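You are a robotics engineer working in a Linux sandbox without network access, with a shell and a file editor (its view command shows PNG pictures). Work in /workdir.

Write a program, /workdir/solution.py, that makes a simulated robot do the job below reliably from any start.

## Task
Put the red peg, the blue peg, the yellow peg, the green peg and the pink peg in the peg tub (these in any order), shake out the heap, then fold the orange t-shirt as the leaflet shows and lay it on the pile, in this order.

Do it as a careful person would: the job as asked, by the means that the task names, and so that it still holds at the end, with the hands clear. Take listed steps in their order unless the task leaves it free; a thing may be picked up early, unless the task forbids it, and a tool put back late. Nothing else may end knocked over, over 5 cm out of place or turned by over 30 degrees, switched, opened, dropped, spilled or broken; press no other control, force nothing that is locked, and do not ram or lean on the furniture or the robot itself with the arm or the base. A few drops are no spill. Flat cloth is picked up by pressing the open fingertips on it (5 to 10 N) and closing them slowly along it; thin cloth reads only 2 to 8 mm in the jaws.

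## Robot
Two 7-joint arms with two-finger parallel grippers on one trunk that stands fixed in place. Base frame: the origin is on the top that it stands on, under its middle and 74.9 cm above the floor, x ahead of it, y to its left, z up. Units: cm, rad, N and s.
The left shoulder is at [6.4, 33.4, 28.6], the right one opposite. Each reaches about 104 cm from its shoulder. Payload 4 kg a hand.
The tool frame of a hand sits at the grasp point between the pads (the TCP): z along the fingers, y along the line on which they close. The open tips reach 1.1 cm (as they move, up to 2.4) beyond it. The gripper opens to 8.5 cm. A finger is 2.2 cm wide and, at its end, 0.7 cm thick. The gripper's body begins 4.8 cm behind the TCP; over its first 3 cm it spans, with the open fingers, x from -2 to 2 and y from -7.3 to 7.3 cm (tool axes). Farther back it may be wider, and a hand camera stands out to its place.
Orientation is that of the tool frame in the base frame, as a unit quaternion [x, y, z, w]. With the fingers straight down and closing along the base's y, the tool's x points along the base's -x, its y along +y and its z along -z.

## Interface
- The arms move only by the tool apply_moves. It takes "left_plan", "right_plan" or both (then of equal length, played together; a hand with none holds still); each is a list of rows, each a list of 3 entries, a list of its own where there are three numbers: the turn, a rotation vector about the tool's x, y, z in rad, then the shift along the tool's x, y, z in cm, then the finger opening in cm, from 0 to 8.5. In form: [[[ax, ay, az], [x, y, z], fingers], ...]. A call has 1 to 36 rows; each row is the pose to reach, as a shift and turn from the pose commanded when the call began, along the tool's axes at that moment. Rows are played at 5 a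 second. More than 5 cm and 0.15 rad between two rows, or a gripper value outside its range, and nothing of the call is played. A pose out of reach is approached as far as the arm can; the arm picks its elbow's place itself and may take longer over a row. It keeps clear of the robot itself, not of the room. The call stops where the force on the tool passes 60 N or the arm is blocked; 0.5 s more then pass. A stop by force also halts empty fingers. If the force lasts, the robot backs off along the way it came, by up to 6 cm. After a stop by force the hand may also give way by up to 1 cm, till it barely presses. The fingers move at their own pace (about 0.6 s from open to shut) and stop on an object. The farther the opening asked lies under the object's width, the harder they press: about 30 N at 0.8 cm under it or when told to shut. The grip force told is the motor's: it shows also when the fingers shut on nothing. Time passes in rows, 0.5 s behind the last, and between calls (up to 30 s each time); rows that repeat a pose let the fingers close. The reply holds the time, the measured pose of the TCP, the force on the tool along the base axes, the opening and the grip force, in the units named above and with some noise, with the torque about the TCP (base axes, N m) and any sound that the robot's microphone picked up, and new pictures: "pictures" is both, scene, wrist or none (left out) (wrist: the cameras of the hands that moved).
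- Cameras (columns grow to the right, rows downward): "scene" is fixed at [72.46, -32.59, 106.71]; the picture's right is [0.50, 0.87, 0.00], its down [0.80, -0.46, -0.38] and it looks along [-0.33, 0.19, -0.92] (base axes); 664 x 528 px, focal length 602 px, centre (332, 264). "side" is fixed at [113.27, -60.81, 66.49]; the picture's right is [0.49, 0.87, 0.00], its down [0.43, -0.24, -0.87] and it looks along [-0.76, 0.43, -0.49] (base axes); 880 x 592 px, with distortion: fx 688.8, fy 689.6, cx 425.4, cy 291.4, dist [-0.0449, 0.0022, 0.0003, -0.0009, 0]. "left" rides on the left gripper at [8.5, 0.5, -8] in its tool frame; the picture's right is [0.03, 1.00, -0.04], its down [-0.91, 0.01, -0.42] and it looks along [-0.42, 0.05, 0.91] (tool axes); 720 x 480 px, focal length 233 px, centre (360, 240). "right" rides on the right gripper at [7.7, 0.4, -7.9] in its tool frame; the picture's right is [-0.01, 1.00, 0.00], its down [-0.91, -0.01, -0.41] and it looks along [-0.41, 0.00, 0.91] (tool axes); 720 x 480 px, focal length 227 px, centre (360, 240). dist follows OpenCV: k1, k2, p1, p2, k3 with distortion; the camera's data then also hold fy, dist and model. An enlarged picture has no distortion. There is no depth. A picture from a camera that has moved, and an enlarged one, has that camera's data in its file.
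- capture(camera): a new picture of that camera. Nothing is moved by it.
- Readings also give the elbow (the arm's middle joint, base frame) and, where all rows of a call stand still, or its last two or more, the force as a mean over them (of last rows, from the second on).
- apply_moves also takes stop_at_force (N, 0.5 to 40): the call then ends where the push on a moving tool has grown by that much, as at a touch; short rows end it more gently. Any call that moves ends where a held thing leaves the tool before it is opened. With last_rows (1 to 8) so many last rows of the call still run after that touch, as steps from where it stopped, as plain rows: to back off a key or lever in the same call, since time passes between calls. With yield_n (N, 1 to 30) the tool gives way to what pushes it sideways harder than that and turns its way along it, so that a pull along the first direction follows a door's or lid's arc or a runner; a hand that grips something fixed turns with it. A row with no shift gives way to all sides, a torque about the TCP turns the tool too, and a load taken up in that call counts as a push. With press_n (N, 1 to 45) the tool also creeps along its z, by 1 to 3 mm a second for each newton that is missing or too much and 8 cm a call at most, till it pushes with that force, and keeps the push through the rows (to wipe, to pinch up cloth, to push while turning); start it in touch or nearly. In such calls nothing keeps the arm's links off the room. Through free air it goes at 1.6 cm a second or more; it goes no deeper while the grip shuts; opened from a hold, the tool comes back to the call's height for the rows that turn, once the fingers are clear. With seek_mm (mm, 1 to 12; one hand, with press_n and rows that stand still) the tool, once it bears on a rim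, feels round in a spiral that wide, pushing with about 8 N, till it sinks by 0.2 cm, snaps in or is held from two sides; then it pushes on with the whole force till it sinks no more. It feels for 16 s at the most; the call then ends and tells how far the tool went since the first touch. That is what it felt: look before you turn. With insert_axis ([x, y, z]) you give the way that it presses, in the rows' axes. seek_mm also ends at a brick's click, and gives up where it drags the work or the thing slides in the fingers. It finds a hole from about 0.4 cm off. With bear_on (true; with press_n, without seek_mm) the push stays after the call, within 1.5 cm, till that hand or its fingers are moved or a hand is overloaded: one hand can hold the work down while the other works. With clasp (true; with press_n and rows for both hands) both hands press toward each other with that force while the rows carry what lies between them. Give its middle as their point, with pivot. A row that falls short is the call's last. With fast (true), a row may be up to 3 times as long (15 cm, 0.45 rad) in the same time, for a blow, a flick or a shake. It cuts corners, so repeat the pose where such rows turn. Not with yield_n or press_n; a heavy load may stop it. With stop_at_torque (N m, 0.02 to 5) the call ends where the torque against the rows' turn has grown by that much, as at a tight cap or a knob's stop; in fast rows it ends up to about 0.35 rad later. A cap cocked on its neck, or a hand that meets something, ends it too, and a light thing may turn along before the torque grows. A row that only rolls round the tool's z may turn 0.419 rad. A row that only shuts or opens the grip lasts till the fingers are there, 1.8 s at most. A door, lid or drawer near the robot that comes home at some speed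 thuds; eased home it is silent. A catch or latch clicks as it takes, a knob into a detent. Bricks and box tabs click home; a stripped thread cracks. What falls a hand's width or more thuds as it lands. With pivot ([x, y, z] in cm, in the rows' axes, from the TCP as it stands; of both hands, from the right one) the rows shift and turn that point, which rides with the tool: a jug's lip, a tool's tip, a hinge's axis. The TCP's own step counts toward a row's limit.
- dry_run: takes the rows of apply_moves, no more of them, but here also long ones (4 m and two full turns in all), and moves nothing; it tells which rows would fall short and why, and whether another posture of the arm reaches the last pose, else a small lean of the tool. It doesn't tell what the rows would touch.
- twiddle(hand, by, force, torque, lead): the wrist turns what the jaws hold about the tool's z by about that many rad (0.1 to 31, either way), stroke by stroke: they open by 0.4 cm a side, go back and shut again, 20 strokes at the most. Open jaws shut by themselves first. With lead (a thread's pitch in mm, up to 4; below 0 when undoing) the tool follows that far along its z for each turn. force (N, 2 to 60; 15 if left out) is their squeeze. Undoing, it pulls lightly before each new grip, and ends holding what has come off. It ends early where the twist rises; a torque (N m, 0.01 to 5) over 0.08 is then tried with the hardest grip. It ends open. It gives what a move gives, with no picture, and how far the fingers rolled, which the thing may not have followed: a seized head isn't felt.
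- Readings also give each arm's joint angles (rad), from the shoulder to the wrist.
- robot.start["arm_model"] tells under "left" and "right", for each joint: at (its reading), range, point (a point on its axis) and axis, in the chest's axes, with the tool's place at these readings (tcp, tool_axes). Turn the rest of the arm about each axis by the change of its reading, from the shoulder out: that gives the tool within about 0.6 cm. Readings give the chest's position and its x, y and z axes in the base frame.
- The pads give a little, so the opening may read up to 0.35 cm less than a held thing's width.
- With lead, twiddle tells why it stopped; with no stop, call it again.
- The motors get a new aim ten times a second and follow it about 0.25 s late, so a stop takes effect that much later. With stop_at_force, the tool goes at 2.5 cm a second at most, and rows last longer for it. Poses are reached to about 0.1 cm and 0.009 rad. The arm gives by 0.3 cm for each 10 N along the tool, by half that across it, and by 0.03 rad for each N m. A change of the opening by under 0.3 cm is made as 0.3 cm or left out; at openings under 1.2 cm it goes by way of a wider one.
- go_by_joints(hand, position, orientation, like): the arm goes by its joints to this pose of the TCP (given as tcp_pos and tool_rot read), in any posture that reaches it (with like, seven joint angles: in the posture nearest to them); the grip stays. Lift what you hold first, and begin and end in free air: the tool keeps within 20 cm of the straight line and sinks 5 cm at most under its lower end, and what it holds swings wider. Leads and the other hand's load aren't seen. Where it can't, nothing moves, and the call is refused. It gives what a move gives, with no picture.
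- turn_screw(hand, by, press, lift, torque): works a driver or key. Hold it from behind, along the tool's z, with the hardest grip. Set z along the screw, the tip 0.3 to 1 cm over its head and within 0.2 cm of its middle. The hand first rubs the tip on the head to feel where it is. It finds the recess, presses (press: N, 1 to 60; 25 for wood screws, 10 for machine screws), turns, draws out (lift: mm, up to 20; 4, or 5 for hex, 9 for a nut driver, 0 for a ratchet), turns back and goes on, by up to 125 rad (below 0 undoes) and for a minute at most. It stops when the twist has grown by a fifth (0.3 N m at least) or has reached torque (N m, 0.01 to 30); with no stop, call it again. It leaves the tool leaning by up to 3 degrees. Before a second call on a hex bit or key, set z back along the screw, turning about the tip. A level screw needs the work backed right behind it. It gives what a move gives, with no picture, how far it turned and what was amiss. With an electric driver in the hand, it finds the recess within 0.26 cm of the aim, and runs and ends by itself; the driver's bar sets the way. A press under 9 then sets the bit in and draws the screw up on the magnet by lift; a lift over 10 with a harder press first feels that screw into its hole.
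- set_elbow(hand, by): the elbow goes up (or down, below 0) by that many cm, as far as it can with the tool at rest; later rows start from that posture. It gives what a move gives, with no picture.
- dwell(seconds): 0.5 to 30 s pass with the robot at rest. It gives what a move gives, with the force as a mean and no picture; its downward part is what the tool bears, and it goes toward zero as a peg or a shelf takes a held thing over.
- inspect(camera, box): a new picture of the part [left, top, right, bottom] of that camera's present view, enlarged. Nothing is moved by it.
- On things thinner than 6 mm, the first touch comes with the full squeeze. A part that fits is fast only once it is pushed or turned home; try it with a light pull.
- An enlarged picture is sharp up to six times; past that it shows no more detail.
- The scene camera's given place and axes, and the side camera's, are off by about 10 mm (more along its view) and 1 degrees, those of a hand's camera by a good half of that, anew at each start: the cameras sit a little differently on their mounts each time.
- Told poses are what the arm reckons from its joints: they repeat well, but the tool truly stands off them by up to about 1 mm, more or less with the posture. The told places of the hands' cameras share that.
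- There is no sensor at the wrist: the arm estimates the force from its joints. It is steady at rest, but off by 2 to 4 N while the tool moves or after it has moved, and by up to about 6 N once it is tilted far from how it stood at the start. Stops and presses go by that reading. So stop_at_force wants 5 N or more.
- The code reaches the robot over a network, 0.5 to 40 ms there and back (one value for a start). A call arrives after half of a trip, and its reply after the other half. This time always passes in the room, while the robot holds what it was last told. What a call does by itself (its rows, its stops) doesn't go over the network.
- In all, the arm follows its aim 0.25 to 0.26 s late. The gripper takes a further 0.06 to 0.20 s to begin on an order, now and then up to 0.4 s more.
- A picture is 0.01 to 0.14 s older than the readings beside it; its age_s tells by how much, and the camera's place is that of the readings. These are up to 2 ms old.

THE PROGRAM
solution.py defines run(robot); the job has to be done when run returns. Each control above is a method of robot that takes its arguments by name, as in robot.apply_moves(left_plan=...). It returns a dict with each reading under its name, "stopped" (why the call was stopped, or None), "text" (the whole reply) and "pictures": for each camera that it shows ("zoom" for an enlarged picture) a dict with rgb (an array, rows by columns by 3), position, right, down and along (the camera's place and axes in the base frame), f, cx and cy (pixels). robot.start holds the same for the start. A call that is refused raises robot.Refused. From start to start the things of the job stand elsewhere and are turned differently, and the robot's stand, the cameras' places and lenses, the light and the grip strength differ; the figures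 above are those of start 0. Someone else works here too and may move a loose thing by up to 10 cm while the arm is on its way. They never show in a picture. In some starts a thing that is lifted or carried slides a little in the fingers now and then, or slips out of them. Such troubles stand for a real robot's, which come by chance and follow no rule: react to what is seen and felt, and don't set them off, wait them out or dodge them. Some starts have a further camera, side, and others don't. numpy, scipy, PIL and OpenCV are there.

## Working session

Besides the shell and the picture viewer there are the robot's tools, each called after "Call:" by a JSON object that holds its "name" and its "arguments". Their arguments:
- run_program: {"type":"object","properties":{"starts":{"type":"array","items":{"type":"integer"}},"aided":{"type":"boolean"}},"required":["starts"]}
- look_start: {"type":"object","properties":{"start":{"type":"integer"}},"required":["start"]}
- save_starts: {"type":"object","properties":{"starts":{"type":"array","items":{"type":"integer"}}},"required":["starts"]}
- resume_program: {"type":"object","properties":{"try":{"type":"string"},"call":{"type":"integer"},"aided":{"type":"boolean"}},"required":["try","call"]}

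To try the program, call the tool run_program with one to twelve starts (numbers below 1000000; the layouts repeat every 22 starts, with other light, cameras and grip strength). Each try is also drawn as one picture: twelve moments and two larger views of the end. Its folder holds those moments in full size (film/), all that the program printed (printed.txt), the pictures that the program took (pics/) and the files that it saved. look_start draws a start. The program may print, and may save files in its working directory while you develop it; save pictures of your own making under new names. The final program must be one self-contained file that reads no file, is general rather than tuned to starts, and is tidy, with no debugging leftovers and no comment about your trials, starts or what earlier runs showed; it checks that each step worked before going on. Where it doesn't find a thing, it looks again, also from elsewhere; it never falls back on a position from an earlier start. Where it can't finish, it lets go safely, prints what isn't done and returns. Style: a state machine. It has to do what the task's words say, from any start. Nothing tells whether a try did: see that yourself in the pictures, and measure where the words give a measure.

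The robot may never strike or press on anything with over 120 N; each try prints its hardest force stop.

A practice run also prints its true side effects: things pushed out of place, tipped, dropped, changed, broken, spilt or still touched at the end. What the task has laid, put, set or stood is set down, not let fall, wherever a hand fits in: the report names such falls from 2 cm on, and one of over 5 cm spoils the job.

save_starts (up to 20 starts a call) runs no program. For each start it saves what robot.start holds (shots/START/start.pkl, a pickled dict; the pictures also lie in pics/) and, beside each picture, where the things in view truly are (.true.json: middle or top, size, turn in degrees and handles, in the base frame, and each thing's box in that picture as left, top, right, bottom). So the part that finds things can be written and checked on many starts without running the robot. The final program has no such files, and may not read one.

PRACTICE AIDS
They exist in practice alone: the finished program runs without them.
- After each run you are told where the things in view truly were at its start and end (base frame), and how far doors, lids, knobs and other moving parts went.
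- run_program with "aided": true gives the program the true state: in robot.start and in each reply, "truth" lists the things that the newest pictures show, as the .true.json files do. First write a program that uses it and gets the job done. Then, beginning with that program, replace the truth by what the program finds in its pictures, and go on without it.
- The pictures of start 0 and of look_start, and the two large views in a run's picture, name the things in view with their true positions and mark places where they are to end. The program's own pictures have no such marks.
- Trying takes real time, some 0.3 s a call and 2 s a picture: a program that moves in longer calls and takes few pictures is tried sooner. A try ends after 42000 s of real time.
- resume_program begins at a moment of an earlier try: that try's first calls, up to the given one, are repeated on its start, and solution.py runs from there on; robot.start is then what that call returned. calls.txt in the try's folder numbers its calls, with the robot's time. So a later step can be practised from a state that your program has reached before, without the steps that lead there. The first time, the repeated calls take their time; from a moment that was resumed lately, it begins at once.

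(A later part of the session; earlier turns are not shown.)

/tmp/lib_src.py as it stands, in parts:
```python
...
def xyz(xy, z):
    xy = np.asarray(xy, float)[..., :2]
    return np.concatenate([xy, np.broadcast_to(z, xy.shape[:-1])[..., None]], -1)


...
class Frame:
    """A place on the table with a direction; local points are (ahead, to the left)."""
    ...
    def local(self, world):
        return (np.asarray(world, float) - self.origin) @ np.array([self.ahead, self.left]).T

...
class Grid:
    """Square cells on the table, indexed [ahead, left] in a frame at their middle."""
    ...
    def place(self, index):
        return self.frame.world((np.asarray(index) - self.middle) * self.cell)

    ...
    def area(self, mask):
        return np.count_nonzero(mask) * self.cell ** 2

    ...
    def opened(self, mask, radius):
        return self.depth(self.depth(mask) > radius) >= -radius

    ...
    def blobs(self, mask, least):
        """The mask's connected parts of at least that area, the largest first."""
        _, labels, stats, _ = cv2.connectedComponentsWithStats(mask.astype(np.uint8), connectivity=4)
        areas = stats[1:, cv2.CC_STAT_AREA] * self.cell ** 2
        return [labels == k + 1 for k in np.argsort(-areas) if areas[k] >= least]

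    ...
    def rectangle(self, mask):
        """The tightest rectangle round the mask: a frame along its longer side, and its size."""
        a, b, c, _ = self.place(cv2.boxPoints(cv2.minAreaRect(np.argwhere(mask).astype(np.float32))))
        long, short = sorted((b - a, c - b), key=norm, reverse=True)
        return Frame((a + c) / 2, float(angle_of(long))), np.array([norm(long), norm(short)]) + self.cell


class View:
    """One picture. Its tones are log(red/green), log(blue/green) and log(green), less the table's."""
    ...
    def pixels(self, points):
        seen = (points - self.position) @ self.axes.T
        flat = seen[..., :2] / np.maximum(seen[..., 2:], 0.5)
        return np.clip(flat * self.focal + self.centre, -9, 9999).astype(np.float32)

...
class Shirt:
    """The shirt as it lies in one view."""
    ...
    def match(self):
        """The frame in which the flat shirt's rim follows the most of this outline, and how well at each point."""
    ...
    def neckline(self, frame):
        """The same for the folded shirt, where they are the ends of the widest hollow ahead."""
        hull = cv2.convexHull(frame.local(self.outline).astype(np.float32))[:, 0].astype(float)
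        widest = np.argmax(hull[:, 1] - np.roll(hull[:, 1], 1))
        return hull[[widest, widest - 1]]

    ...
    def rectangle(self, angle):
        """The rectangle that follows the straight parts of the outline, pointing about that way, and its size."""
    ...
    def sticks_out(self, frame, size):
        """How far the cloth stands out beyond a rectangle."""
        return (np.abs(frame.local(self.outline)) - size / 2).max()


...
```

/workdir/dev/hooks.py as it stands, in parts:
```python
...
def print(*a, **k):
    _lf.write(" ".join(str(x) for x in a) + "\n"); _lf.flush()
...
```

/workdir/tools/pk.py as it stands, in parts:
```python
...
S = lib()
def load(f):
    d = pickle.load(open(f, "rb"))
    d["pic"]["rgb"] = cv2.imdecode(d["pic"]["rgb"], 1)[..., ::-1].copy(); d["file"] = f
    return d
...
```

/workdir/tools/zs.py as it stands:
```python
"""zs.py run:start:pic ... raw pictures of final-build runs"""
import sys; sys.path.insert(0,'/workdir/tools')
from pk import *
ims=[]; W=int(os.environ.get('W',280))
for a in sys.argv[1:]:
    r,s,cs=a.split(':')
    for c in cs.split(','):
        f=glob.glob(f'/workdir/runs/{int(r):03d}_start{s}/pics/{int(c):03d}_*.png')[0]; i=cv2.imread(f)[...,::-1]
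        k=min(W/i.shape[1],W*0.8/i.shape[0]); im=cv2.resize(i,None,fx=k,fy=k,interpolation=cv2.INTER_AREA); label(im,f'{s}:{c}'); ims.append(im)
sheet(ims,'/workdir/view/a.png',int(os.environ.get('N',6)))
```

```bash
cd /workdir && cat dev/hooks.py; ls runs | sed 's/_.*//' | sort | uniq -c | tail -16 | tr '\n' ' '; grep -h "collar=\|'collar'" runs/04[5-9]*/printed.txt runs/05*/printed.txt | cut -c1-260 | head -60; grep -n "COLLAR_ON_PILE\|LAY_ON_PILE\|^PILE\|FOLDINGS" dev/src/*.py | head
```

```text
# ======== development hooks
import os, time, pickle, traceback, builtins
_lf = open("log.txt", "a"); _t0 = time.time(); _S = {"n": 0, "truth": {}, "t": 0, "pic": 0, "job": None}
def print(*a, **k):
    _lf.write(" ".join(str(x) for x in a) + "\n"); _lf.flush()
def _r(v, n=1): return np.round(np.asarray(v, float), n).tolist()
def _short(t):
    for a, b in (("the force on the tool changed by as much as was asked; the commanded pose now lies on the row's line, as far along as the tool got", "TOUCH"), (", approached as far as the arm can", ""), (" (1 is at the shoulder)", ""), ("; the commanded pose is now the measured one", ""), (" (the readings are from after the stop)", "")): t = t.replace(a, b)
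    return t
_call = Arms.call
def _logged(self, control, **kw):
    _S["n"] += 1
    try: rep = _call(self, control, **kw)
    except Trouble as e:
        print("   REFUSED", control, e); raise
    _S["t"] = self.now["t"]
    if "truth" in rep:
        tr = rep["truth"]; tr = tr["things"] if isinstance(tr, dict) else tr
        for x in tr: _S["truth"][x["name"]] = dict(x, call=_S["n"])
    rows = len(kw.get("left_plan") or kw.get("right_plan") or [])
    o = f"   c{_S['n']} [{time.time()-_t0:.0f}s] t={self.now['t']} {control[:7]}{rows or ''}"
    for h in HANDS:
        if h + "_plan" in kw or kw.get("hand") == h:
            p = self.pose(h)
            o += f" {h[0].upper()}{_r(p[:3])} h{math.degrees(p[3]):.0f} l{_r(np.degrees(p[4:6]),0)} o{self.opening(h)} F{_r(self.force(h),0)} sw{self.swivel(h):.0f}".replace(", ", ",").replace(".0,", ",").replace(".0]", "]")
    extra = [l for l in rep["text"].split("\n") if not l.startswith(("t:", "left_", "right_", "chest", "left joints", "right joints", "taken", "truth", "stops so far")) and "times; it has" not in l]
    if extra and control == "apply_moves": o += " !! " + _short(" / ".join(extra))[:200] + f" qL{self.now['left_joint angles']} qR{self.now['right_joint angles']}" * ("reach" in rep["text"])
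    if control in ("capture", "inspect"):
        _S["pic"] += 1; pic = dict(next(iter(rep["pictures"].values())))
        pic["rgb"] = cv2.imencode(".jpg", np.asarray(pic["rgb"], np.uint8)[..., ::-1], [cv2.IMWRITE_JPEG_QUALITY, 97, cv2.IMWRITE_JPEG_SAMPLING_FACTOR, cv2.IMWRITE_JPEG_SAMPLING_FACTOR_444])[1]
        pickle.dump(dict(pic=pic, hand=kw["camera"], truth=_S["truth"], state=_S.get("state"), zoom=control == "inspect", mem=_memory()), open(f"p{_S['n']:03d}.pkl", "wb"))
        sh = _S["truth"].get("orange t-shirt")
        if sh and control == "inspect": o += f" # open {sh['lies_open']} top {sh['top_z']} own {[_r(c[:2],0) for c in sh['own_corners']]} neck {_r(sh['neck'],0)}"
    print(o)
    return rep
Arms.call = _logged
def _plain(v): return ("F", v.origin, v.angle) if isinstance(v, Frame) else v
def _memory():
    j = _S["job"]
    if j is None: return None
    r = j.room
    return dict(room={k: _plain(getattr(r, k)) for k in ("table", "leaflet", "pile", "board", "tub", "heap")}, top=np.packbits(r.top), bare=np.packbits(r.bare),
                error=j.eyes.error, tint=j.eyes.tint, grip=dict(j.arms.grip),
                job={k: _plain(v) for k, v in vars(j).items() if k not in ("room", "arms", "eyes", "cloth", "views", "shirt", "peg", "pegs", "fallback", "layout", "pile", "board", "stands_tried") and not callable(v)})
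def _wrap_state(name):
    f = getattr(Job, name)
    def g(self, *a, **k):
        _S["state"] = name; print(f"== {name} t={_S['t']} c{_S['n']}")
        out = f(self, *a, **k)
        if name in ("survey", "touch_table", "study_pile"): print("   room", {k: (_r(v.origin), round(math.degrees(v.angle))) if isinstance(v, Frame) else v for k, v in vars(self.room).items() if k in ("table", "leaflet", "pile", "board", "tub", "heap")})
        if name == "make_room": print("   bench", {s: (round(c, 1), _r(f.origin), round(math.degrees(f.angle))) for s, (c, f) in self.layout.benches.items()})
        if name in ("see_pile",): t = _S["truth"].get("folded cream t-shirt", {}); print("   pile", _r(self.room.pile.origin), round(math.degrees(self.room.pile.angle), 1), "true", t.get("centre"), t.get("yaw"))
        return out
    g.__name__ = name; setattr(Job, name, g)
for _n, _f in list(vars(Job).items()):
    if callable(_f) and not isinstance(_f, staticmethod) and _n not in ("__init__", "run", "again", "look", "see_shirt", "carry", "closed_end", "carrying", "done", "good_enough", "on_pile", "corner_spot", "put_back", "in_tub", "see_tray", "tries", "collar_pull", "overhang", "pull_shoulder") and not _n.startswith("_"): _wrap_state(_n)
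Job.measures = property(None, lambda self, m: print(f"   M c{_S['n']}", _S.get("state"), " ".join(f"{k}={float(v):.3g}" if abs(float(v)) < 100 else f"{k}={v:.0f}" for k, v in m.items()), "at", _r(self.frame.origin, 0), round(math.degrees(self.frame.angle)) % 360, "open", _S["truth"].get("orange t-shirt", {}).get("lies_open")))
_plan = Arms.plan
def _lplan(self, ways, from_here=True):
    t = time.process_time(); out = _plan(self, ways, from_here)
    if from_here and out[1] > 5: print(f"   plan worst {out[1]:.1f} {time.process_time()-t:.2f}s", {h: [_r(w.at, 0) for w in ws if w] for h, ws in ways.items()} if out[1] > 15 else "")
    return out
Arms.plan = _lplan
def run(robot):
    try:
        _S["job"] = job = Job(robot)
        job.run()
    except Exception:
        print(traceback.format_exc())
    print(f"END t={_S['t']} real={time.time()-_t0:.0f} cpu={time.process_time():.0f}")
      1 041       1 042      12 043      12 044       8 045      12 046      11 047      12 048      12 049      12 050      12 051      12 052       1 053      12 054      12 055       4 056 dev/src/25_room.py:4:PILE_BOARD, PILE, PILE_TOP, FULL_PILE_TOP = (26.0, 21.0), (22.9, 18.9), 5.1, 9.5
dev/src/50_job.py:6:LAY_ON_PILE = ((14.6, 25), (14.6, 21), (10.1, 17.7), (-4.7, 4.2), (-7.7, 1.2), (-12.7, 1.2))
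dev/src/50_job.py:9:COLLAR_ON_PILE = np.array([(11.3, 5.1), (11.3, -5.1)])
dev/src/50_job.py:10:FOLDINGS = 4
dev/src/70_fold.py:9:        if not self.again("fold", FOLDINGS + 1):
dev/src/70_fold.py:69:        return max(excesses) < (0.0 if self.visits["fold"] < FOLDINGS else 1.5)
dev/src/70_fold.py:117:        stops += [(xyz(lane.world((v, 0)), table + PILE_TOP + z), lane.angle + side * math.pi / 2, span - 0.2) for v, z in LAY_ON_PILE]
dev/src/70_fold.py:186:        neat = shirt.face_up and square and excess < np.interp(self.visits["fold"], (1, FOLDINGS - 1), (0.0, 0.45))
dev/src/70_fold.py:187:        may_refold = self.visits["fold"] < FOLDINGS
dev/src/70_fold.py:200:        shifts = COLLAR_ON_PILE - self.shirt.neckline(self.room.pile)
```

```bash
cd /workdir && cat > /tmp/bias.py <<'E'
import re,glob,numpy as np
rows=[]
for f in sorted(glob.glob('/workdir/runs/0[45]*_start*/log.txt')):
    run=int(f.split('/')[3][:3])
    if run<43: continue
    prev=None
    for l in open(f):
        if l.startswith('== '):
            s=l.split()[1]
            if s in('lay_on_pile','straighten','take_back'): prev=s
        if re.match(r'   M c\d+ check_pile',l) and prev=='lay_on_pile':
            m={k:float(v) for k,v in re.findall(r'(\w+)=(\S+)',l)}; prev=None
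            if m['edges']<6: rows.append((run,m))
K=['length','width','dv','du','turn','edges','out','nu','nv','collar']
for r in sorted({r for r,_ in rows})+[None]:
    X=np.array([[m.get(k,np.nan) for k in K] for q,m in rows if r in(None,q)])
    print(r,len(X),' '.join(f"{k} {np.nanmean(X[:,i]):.2f}±{np.nanstd(X[:,i]):.2f}" for i,k in enumerate(K)))
E
python3 -W ignore /tmp/bias.py
cat > tools/endm.py <<'E'
"""endm.py RUN...: outline measures of the last zoom"""
import sys,json,math; sys.path.insert(0,'/workdir/tools')
from pk import *
def pic(f):
    p=json.load(open(f[:-4]+'.json')); p['rgb']=cv2.imread(f)[...,::-1].copy(); return S.View(p,'left')
ims=[]
for run in map(int,sys.argv[1:]):
  for d in sorted(glob.glob(f'/workdir/runs/{run:03d}_start*'),key=lambda d:int(d.split('start')[1])):
    s=d.split('start')[1]; F=sorted(glob.glob(d+'/pics/*_zoom.png'))
    if not F: continue
    f=F[-1]; v=pic(f); z=5.8
    h,w=v.rgb.shape[:2]; ray=np.r_[(np.array([w/2,h/2])-v.centre)/v.focal,1]@v.axes
    c=(v.position+ray*(z-v.position[2])/ray[2])[:2]
    def top(fr,size,cell):
        g=S.Grid(fr,size,cell); return g,cv2.remap(v.rgb,v.pixels(S.xyz(g.xy,z)),None,cv2.INTER_LINEAR)
    g,im=top(S.Frame(c,0.),(44,44),0.1); t=np.log(cv2.GaussianBlur(im.astype(np.float32),(0,0),1)+4); red=t[...,0]-t[...,1]
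    m=g.blobs(S.ndimage.binary_fill_holes(g.opened(red>0.62*np.percentile(red,90),0.3)),50)[0]; fr,size=g.rectangle(m)
    sun=m&(red<0.5*np.percentile(red,90))
    if sun.any() and fr.local(g.xy[sun].mean(0))[0]>0: fr.angle+=math.pi
    sh=S.Shirt.__new__(S.Shirt); sh.grid=g; sh.mask=m; sh.points=g.xy[m]; sh.centre=sh.points.mean(0); sh.area=g.area(m)
    sh.outline=g.place(cv2.findContours(m.astype(np.uint8),cv2.RETR_EXTERNAL,cv2.CHAIN_APPROX_NONE)[0][0][:,0,::-1])
    r,sz=sh.rectangle(fr.angle)
    print(s,'size',sz.round(1),'out %.1f'%sh.sticks_out(r,sz),'collar %.1f'%sh.neckline(r)[:,1].mean(),'fill %.2f'%(sh.area/size.prod()),'at',r.origin.round(1),round(math.degrees(r.angle)-90)%360,'eye',r.local(v.position[:2]).round(0),round(v.position[2]))
E
python3 tools/endm.py 55 56
```

```text
43 14 length 22.98±0.97 width 18.73±0.88 dv -0.11±0.42 du -0.16±1.01 turn -0.25±3.80 edges 1.99±0.82 out 0.70±0.23 nu -0.26±1.79 nv 11.22±0.57 collar 1.11±0.52
46 12 length 23.06±0.68 width 18.56±0.52 dv 0.18±0.59 du -0.30±0.66 turn -0.85±2.66 edges 1.43±0.74 out 0.64±0.19 nu 0.09±1.24 nv 11.54±0.68 collar 1.10±0.57
47 10 length 22.83±0.65 width 18.51±0.75 dv -0.03±0.58 du 0.26±0.42 turn 1.14±2.71 edges 1.40±0.51 out 0.70±0.47 nu 0.39±1.72 nv 11.05±0.64 collar 0.94±0.81
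None 36 length 22.96±0.80 width 18.61±0.75 dv 0.01±0.54 du -0.09±0.80 turn -0.07±3.26 edges 1.64±0.77 out 0.68±0.31 nu 0.04±1.63 nv 11.28±0.66 collar 1.06±0.63
224 size [24.  18.9] out 0.1 collar -1.4 fill 0.92 at [64.7 -6.9] 284 eye [-0. -0.] 46
226 size [22.2 17.3] out 0.5 collar -0.2 fill 0.88 at [68.9 -9.6] 339 eye [ 0. -1.] 46
227 size [23.6 18.4] out 0.8 collar 1.6 fill 0.86 at [71.6 -7.2] 16 eye [-0. -1.] 46
228 size [24.4 18.4] out 1.1 collar 0.2 fill 0.86 at [72.5  5.3] 317 eye [ 0. -1.] 46
229 size [23.2 17.2] out 1.0 collar 0.7 fill 0.83 at [71.  2.] 23 eye [-1. -0.] 45
230 size [22.8 18.7] out 0.4 collar -0.6 fill 0.91 at [58.2  0.7] 286 eye [ 0. -0.] 46
231 size [22.9 18.3] out 1.0 collar -0.5 fill 0.85 at [76.2 -9.8] 352 eye [-1.  1.] 46
232 size [24.3 18.7] out 0.6 collar 0.7 fill 0.88 at [74.  -6.3] 318 eye [ 0. -0.] 46
233 size [22.5 18.7] out 0.3 collar -0.5 fill 0.89 at [76.9 -2. ] 325 eye [-1. -0.] 46
234 size [22.1 18.6] out 0.7 collar -0.1 fill 0.87 at [34.4 45.9] 87 eye [ 1. -0.] 46
235 size [23.4 18.7] out 0.9 collar 0.0 fill 0.85 at [76.2  2.6] 305 eye [-1. -0.] 46
237 size [23.3 17.3] out 0.4 collar -0.4 fill 0.90 at [36.6 45. ] 101 eye [-1. -0.] 46
238 size [22.4 18.5] out 1.2 collar 0.6 fill 0.84 at [72.3 -5.7] 345 eye [-4.  5.] 46
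239 size [21.9 18.2] out 0.9 collar 1.0 fill 0.85 at [37.4 41.3] 90 eye [ 0. -2.] 45
240 size [22.6 15.8] out 1.5 collar 0.2 fill 0.84 at [29.1 53.2] 101 eye [ 1. -0.] 45
241 size [22.8 18.7] out 0.5 collar 0.3 fill 0.87 at [52.1 23.9] 98 eye [ 0. -0.] 46
```

```bash
cd /workdir && z(){ ls runs/0$1_start$2/pics/*_zoom.png | xargs -n1 basename | cut -c1-3 | paste -sd,; }; W=190 N=10 python3 tools/zs.py 56:238:$(z 56 238) 56:239:$(z 56 239); cp view/a.png view/b.png; W=190 N=10 python3 tools/zs.py 55:234:$(z 55 234) 55:228:$(z 55 228) 55:231:$(z 55 231)
```

```text
/workdir/view/a.png (1270, 1900, 3)
/workdir/view/a.png (1397, 1900, 3)
```

View /workdir/view/b.png

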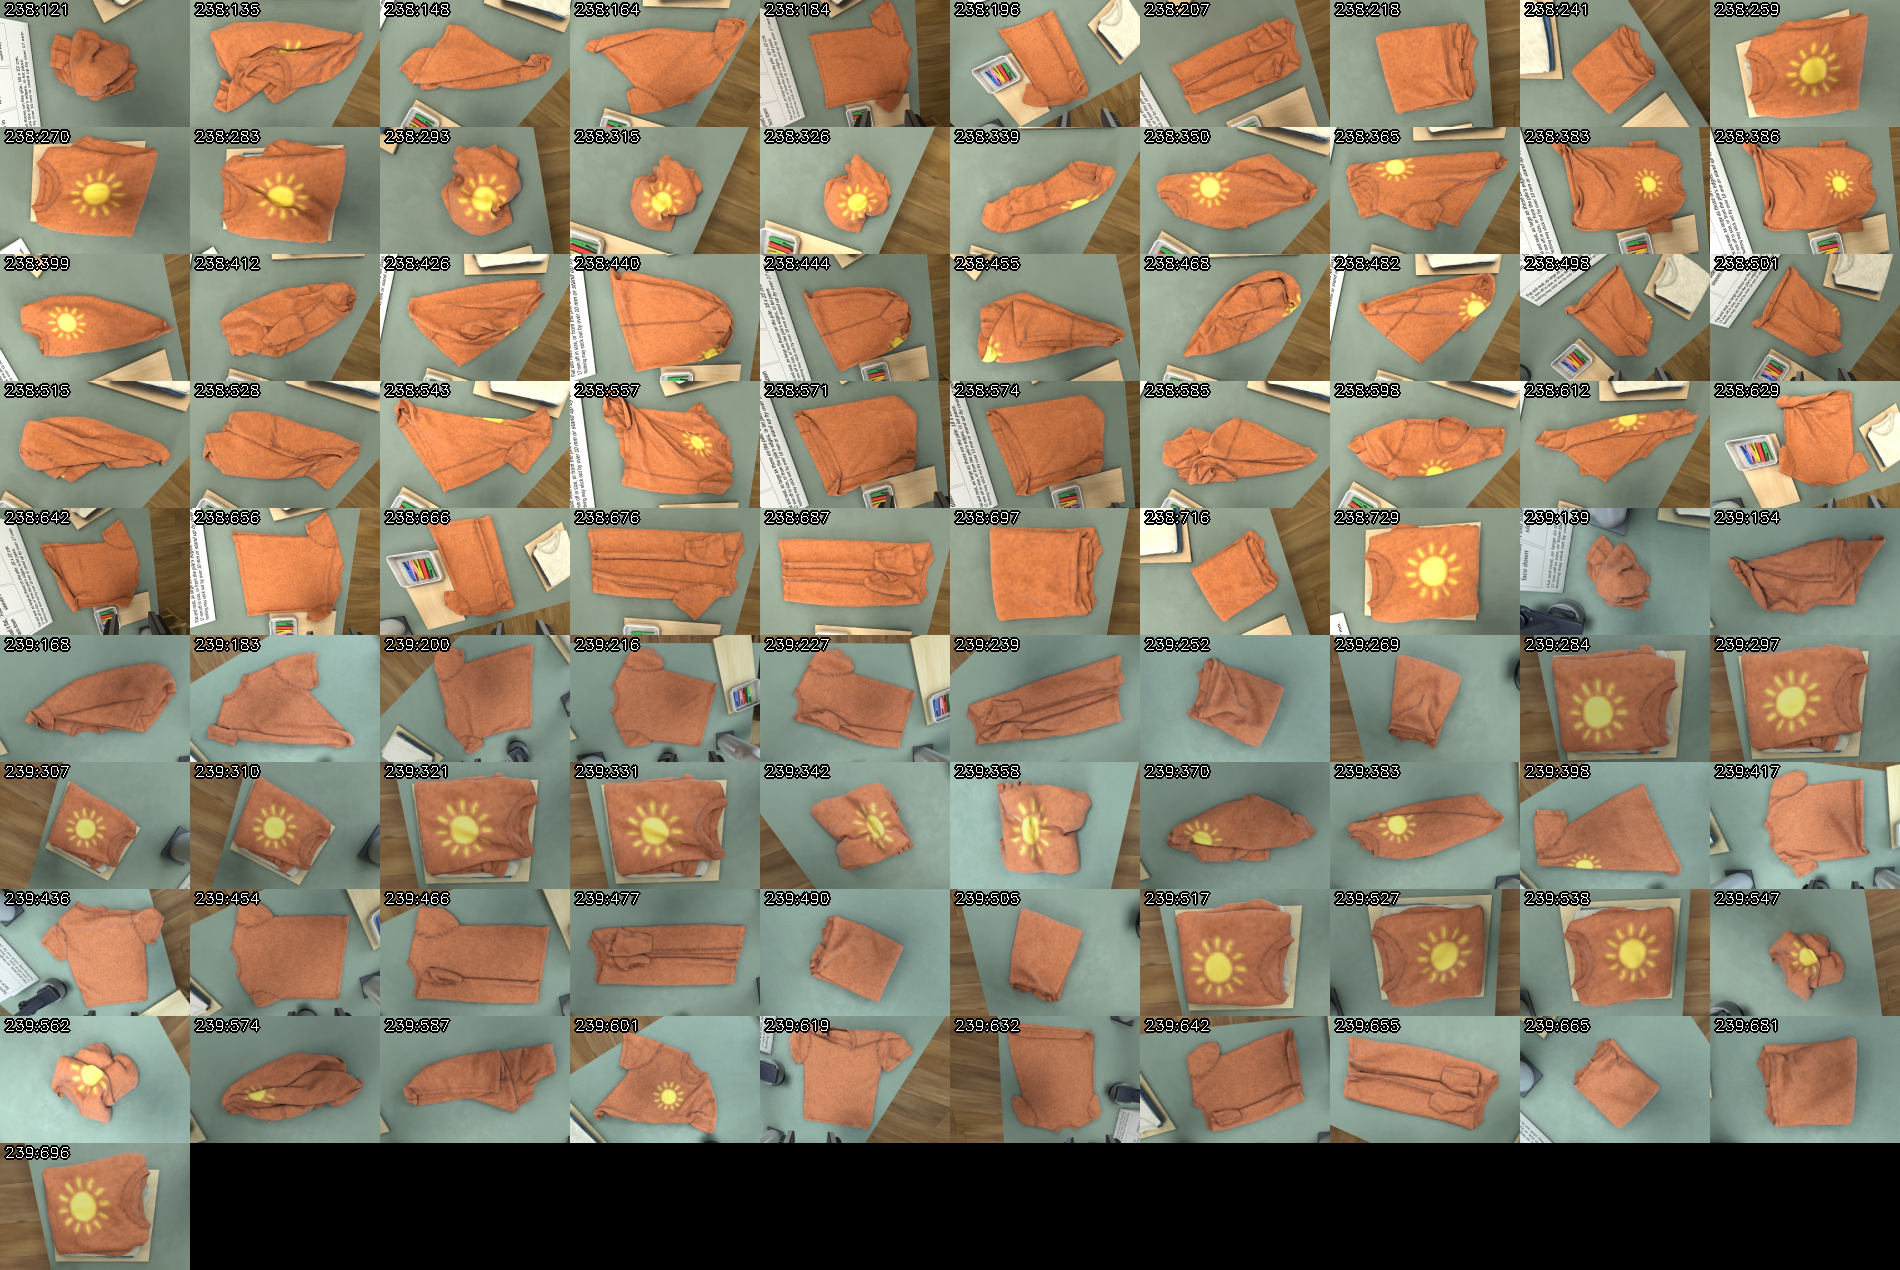

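View /workdir/view/a.png

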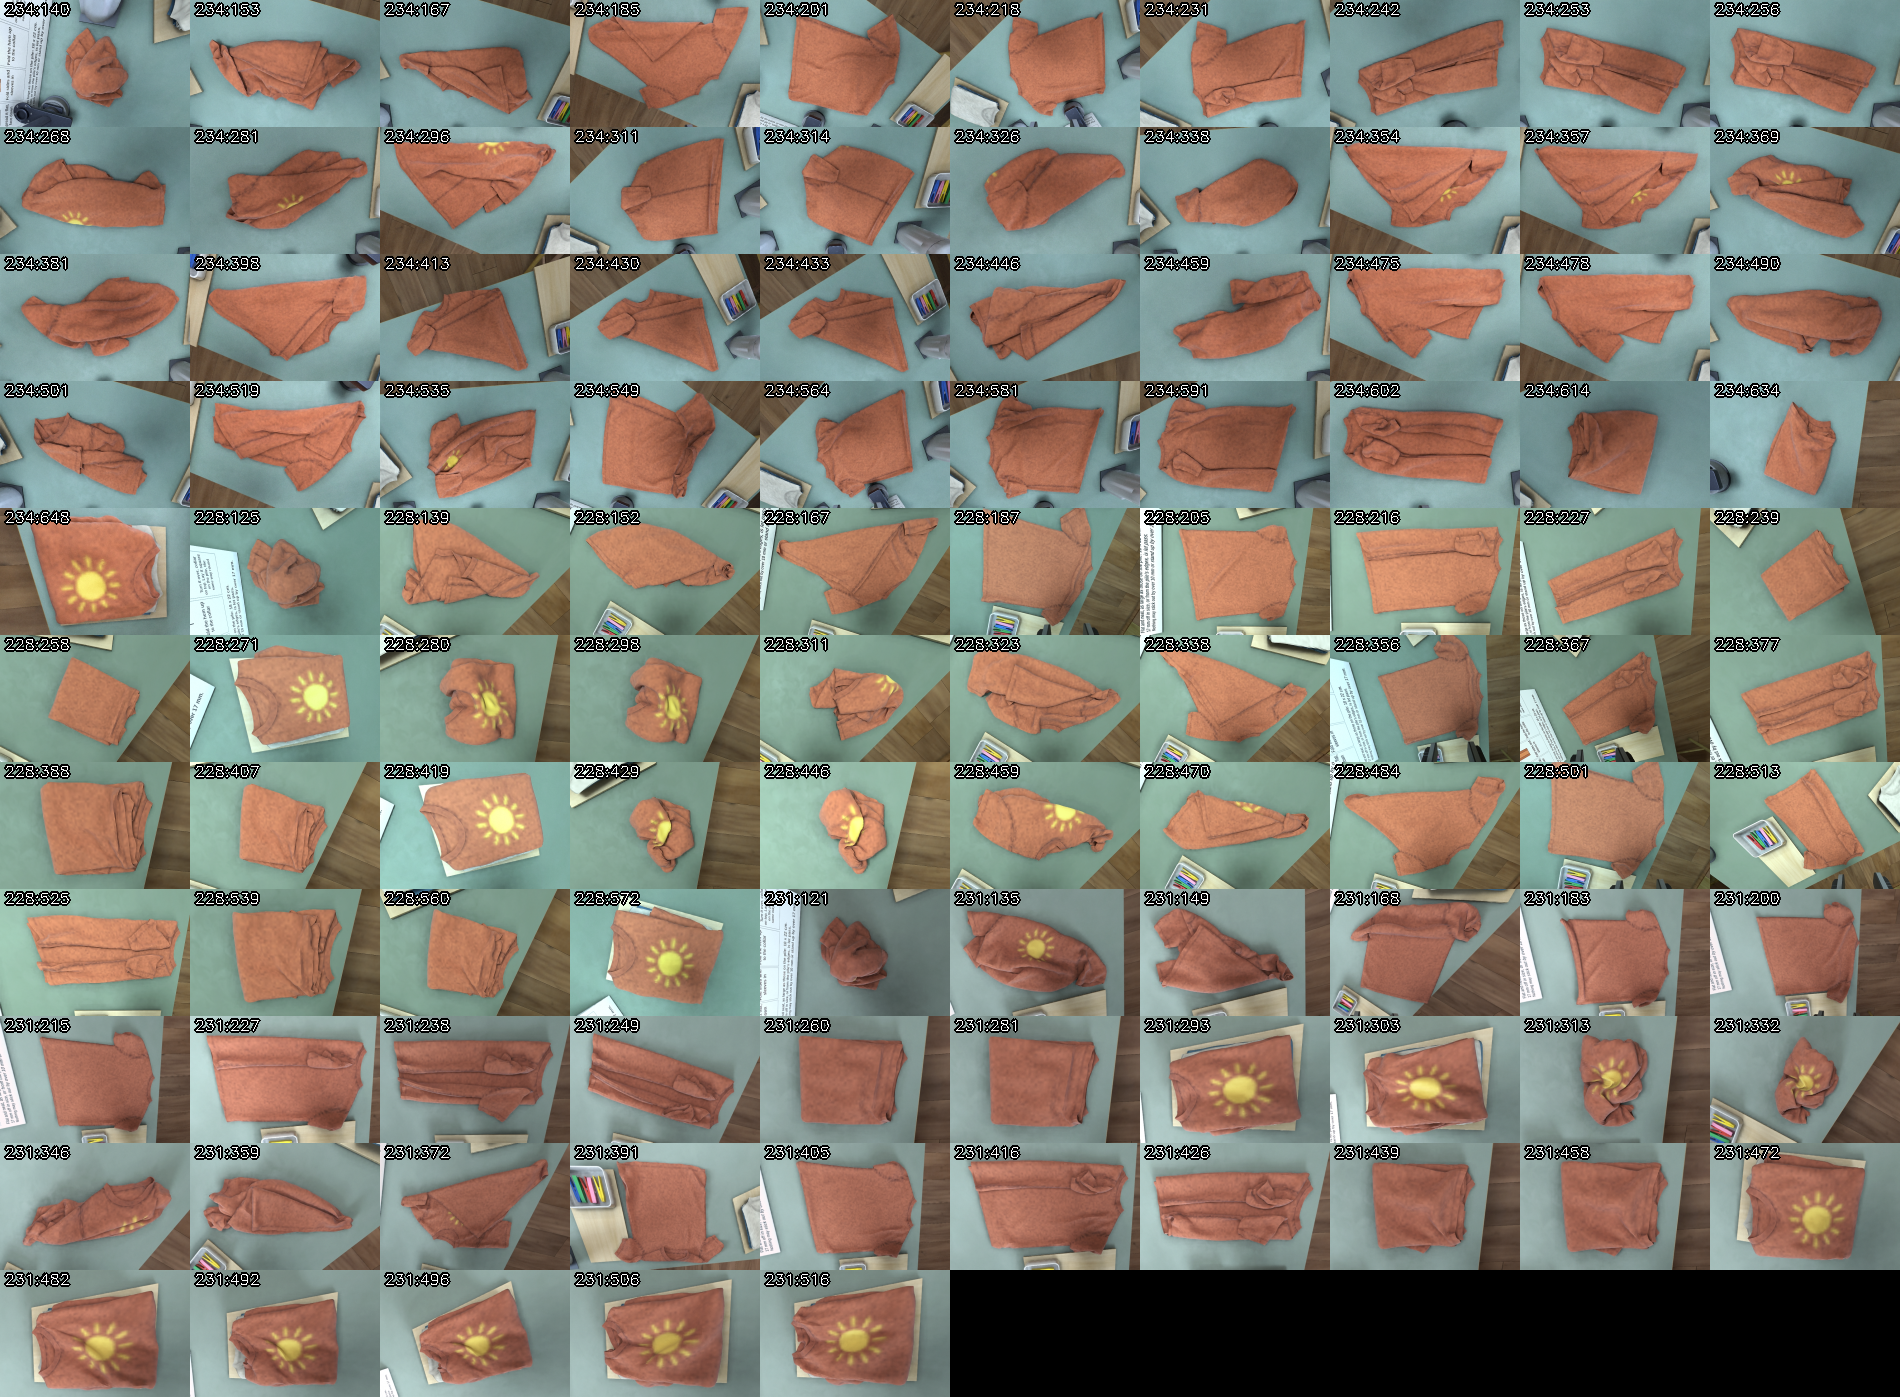

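```bash
cd /workdir && cat > /tmp/tops.py <<'E'
import sys,re; sys.path.insert(0,'/workdir/tools')
from pk import *
R={'lay_on_pile':[],'straighten':[]}
for d in sorted(glob.glob('/workdir/runs/0[345]*_start*')):
    if not os.path.exists(d+'/log.txt'): continue
    prev=None
    for l in open(d+'/log.txt'):
        if l.startswith('== ') and l.split()[1] in('lay_on_pile','straighten','take_back'): prev=l.split()[1]
        m=re.match(r'   M c(\d+) check_pile',l)
        if m and prev in R:
            f=f"{d}/p{int(m[1]):03d}.pkl"
            if not os.path.exists(f): continue
            T=pickle.load(open(f,'rb'))['truth']
            if 'orange t-shirt' in T and 'folded cream t-shirt' in T:
                o=T['orange t-shirt']; R[prev].append((round(o['top_z']-T['folded cream t-shirt']['centre'][2],1),d[14:],m[1]))
for k,v in R.items(): print(k,len(v),np.percentile([x[0] for x in v],[0,10,50,90,100]).round(1),sorted(v)[-6:])
E
python3 /tmp/tops.py; sed -n 1,110p dev/src/50_job.py; grep -n "again(" dev/src/*.py | cut -c1-150
```

```text
lay_on_pile 103 [4.3 4.4 4.8 5.3 5.7] [(5.4, '032_start39', '225'), (5.4, '034_start65', '292'), (5.4, '037_start111', '236'), (5.4, '046_start133', '312'), (5.5, '046_start135', '220'), (5.7, '047_start149', '248')]
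straighten 23 [4.5 4.6 4.9 5.3 5.7] [(5.0, '047_start147', '249'), (5.1, '047_start144', '253'), (5.2, '046_start134', '238'), (5.3, '043_start120', '248'), (5.4, '046_start138', '269'), (5.7, '047_start149', '258')]
# ---------------------------------------------------------------- the job

# How far ahead in its frame, and how high, the hands are while hanging cloth is laid down.
LAY_BY_HEM = ((42.5, 46), (42.5, 38), (39.5, 32), (6.5, 2.2), (1.5, 1.0))
LAY_BY_SHOULDERS = ((0, 44), (0, 36), (3, 30), (32, 2.2), (37, 1.0))
LAY_ON_PILE = ((14.6, 25), (14.6, 21), (10.1, 17.7), (-4.7, 4.2), (-7.7, 1.2), (-12.7, 1.2))
LAY_BY_DIAGONAL = ((27, 34), (27, 24), (4, 2.5), (0, 1.5))
LAY_BY_ONE_END = ((40, 52), (40, 44), (3, 5), (0, 2))
COLLAR_ON_PILE = np.array([(11.3, 5.1), (11.3, -5.1)])
FOLDINGS = 4
UNREADABLE = (ValueError, IndexError, cv2.error)        # raised where a picture lacks what is to be measured in it
TUB_SLOTS = ((-3.4, 0.0), (3.4, 0.0), (0.0, 0.0), (-1.7, 1.0), (1.7, 1.0))
OVER_RIM = TUB_TOP + 1.5


class Job:
    """The state machine. Each state is a method that does one step, checks it and returns the next state."""

    def __init__(self, robot):
        self.room = Room()
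        self.arms = Arms(robot, self.room)
        self.eyes = Eyes(self.arms)
        self.cloth = Cloth(self.arms, self.room)
        self.pile = Tray(self.arms, "pile", "pile", PILE_BOARD, PILE, PILE_TOP)
        self.board = Tray(self.arms, "board", "tub", PEG_BOARD, TUB, TUB_TOP)
        self.undone = ["put the pegs in the tub", "shake out the heap", "fold the t-shirt", "lay it neatly on the pile"]
        self.fallback = self.survey
        self.visits = {}
        self.views = []
        self.stowed, self.peg_places = 0, []
        self.pegs = self.peg = self.peg_in_hand = None
        self.shirt = self.laid = self.frame = self.layout = self.cover = self.after_pile = None
        self.widest = 0.0
        self.stands_tried = []

    def run(self):
        state = self.survey
        while state:
            try:
                state = state()
            except (Trouble, *UNREADABLE) as trouble:
                print(f"{state.__name__}: {trouble}")
                remedies = ((self.recover, 16), (self.give_up, 1), (self.stop, 3))
                state = next((remedy for remedy, most in remedies if self.again(remedy.__name__, most)), None)
        if self.undone:
            print("Not done: " + "; ".join(self.undone))

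    def again(self, what, most):
        """Count an attempt at something; false once there have been more than `most`."""
        self.visits[what] = self.visits.get(what, 0) + 1
        return self.visits[what] <= most

    def done(self, *steps):
        self.undone = [step for step in self.undone if step not in steps]

    # ---- getting out of trouble

    def recover(self):
        self.clear_hands()
        return self.fallback

    def give_up(self):
        self.fallback, self.after_pile = self.stop, self.return_board
        self.clear_hands()
        return self.return_pile

    def stop(self):
        self.fallback = self.stop
        self.clear_hands()

    def clear_hands(self):
        """Set down whatever is held, open the fingers and take both hands to their rests."""
        arms, room = self.arms, self.room
        full = [hand for hand in HANDS if arms.grip[hand] < 2 and arms.opening(hand) > arms.grip[hand] + 0.08
                and arms.tip(hand)[2] > room.highest(arms.tip(hand), 1.0) + 2.5]
        if full and self.again("set down", 2):
            tips = np.array([arms.tip(hand) for hand in full])
            shifts = room.grid.xy[::2, ::2].reshape(-1, 2) - tips[:, :2].mean(0)
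            cost = norm(shifts) + sum(5 * strain(hand, tip + xyz(shifts, 0.0))
                                      + 9 * over(10.0, room.grid.at(np.minimum(room.clear, room.inland), tip[:2] + shifts))
                                      for hand, tip in zip(full, tips))
            places = tips[:, :2] + shifts[np.argmin(cost)]
            arms.go({hand: [Way(xyz(place, z), arms.grip[hand]) for z in (max(tips[:, 2].max(), room.table + 8), room.table + 7)]
                     for hand, place in zip(full, places)})
            arms.nudge({hand: (room.surface(place) + 0.6 - arms.tip(hand)[2]) * UP for hand, place in zip(full, places)},
                       pace=(0.5, 0.1), stop_at_force=7)
        self.visits["set down"] = 0
        arms.nudge({hand: 0.3 * UP for hand in HANDS}, grip=2.8)
        if self.again("go to rest", 3):
            if any(norm(arms.tip(hand) - REST[hand]) > 2 for hand in HANDS) and self.visits["go to rest"] != 2:
                arms.part()
            arms.travel({}, 16.0)
        else:
            for hand in sorted(HANDS, key=lambda h: SIDE[h] * arms.tip(h)[1]):
                arms.unwind(hand, [*REST[hand], azimuth(hand, REST[hand]), 0, 0])
        self.visits["go to rest"] = 0

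    # ---- looking

    def look(self, points, height, anew):
        """A view of places on the table from about that far above them; if `anew`, rather by the other camera."""
        arms, eyes, points = self.arms, self.eyes, xyz(points, self.room.table)
        way = Way((points.min(0) + points.max(0)) / 2 + height * UP, 4.0, sees=points)
        hand = min(HANDS, key=lambda h: arms.cost({h: [way]}) + 0.005 * norm(arms.tip(h) - way.at)
                   + 100 * eyes.glare[h] + 9 * (anew and h == eyes.last_used))
        arms.travel({hand: way}, 16.0)
        return eyes.take(hand)

    def see_tray(self, tray, find):
        """Look for a board where it should stand, then where it came from, till it shows in the middle of a view."""
dev/src/50_job.py:44:                state = next((remedy for remedy, most in remedies if self.again(remedy.__name__, most)), None)
dev/src/50_job.py:48:    def again(self, what, most):
dev/src/50_job.py:76:        if full and self.again("set down", 2):
dev/src/50_job.py:89:        if self.again("go to rest", 3):
dev/src/50_job.py:127:        if not self.again("survey", 3):
dev/src/50_job.py:167:        if not self.again("look for pegs", 5):
dev/src/50_job.py:168:            return self.survey if self.again("search for pegs", 1) else self.study_pile
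dev/src/50_job.py:187:        return self.take_peg if self.again("peg", 22) else self.stop
dev/src/50_job.py:209:        self.again((peg.colour, hand), 0)
dev/src/60_spread.py:7:        if not self.again("study pile", 3):
dev/src/60_spread.py:24:        if self.layout.cost > CRAMPED and self.again("make room", 2):
dev/src/60_spread.py:92:        if not self.again("shake out", 11):
dev/src/60_spread.py:125:            if self.layout.folding(here, BODY)[0] < self.layout.moving_on(here)[0] + 8 or not self.again("move the shirt", 2)
dev/src/60_spread.py:127:        if not self.again("lay", 20):
dev/src/60_spread.py:135:            if possible and self.again(state.__name__, 1 if hem_lies and top_lies and not sleeves_lie else 2):
dev/src/70_fold.py:9:        if not self.again("fold", FOLDINGS + 1):
dev/src/70_fold.py:36:        if self.overhang().max() > 0 and self.again("tuck", 3):
dev/src/70_fold.py:39:                and self.again("fold the hem", 9)):
dev/src/70_fold.py:82:            return self.fetch_pile if self.again("fetch the pile", 9) else self.give_up
dev/src/70_fold.py:189:        if mendable and not (neat and off_middle < 1.85) and self.again("straighten", 3):
dev/src/70_fold.py:193:        elif may_refold and self.again("take back", 6):
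dev/src/70_fold.py:251:        if tray.home and self.again(step, 5):
```

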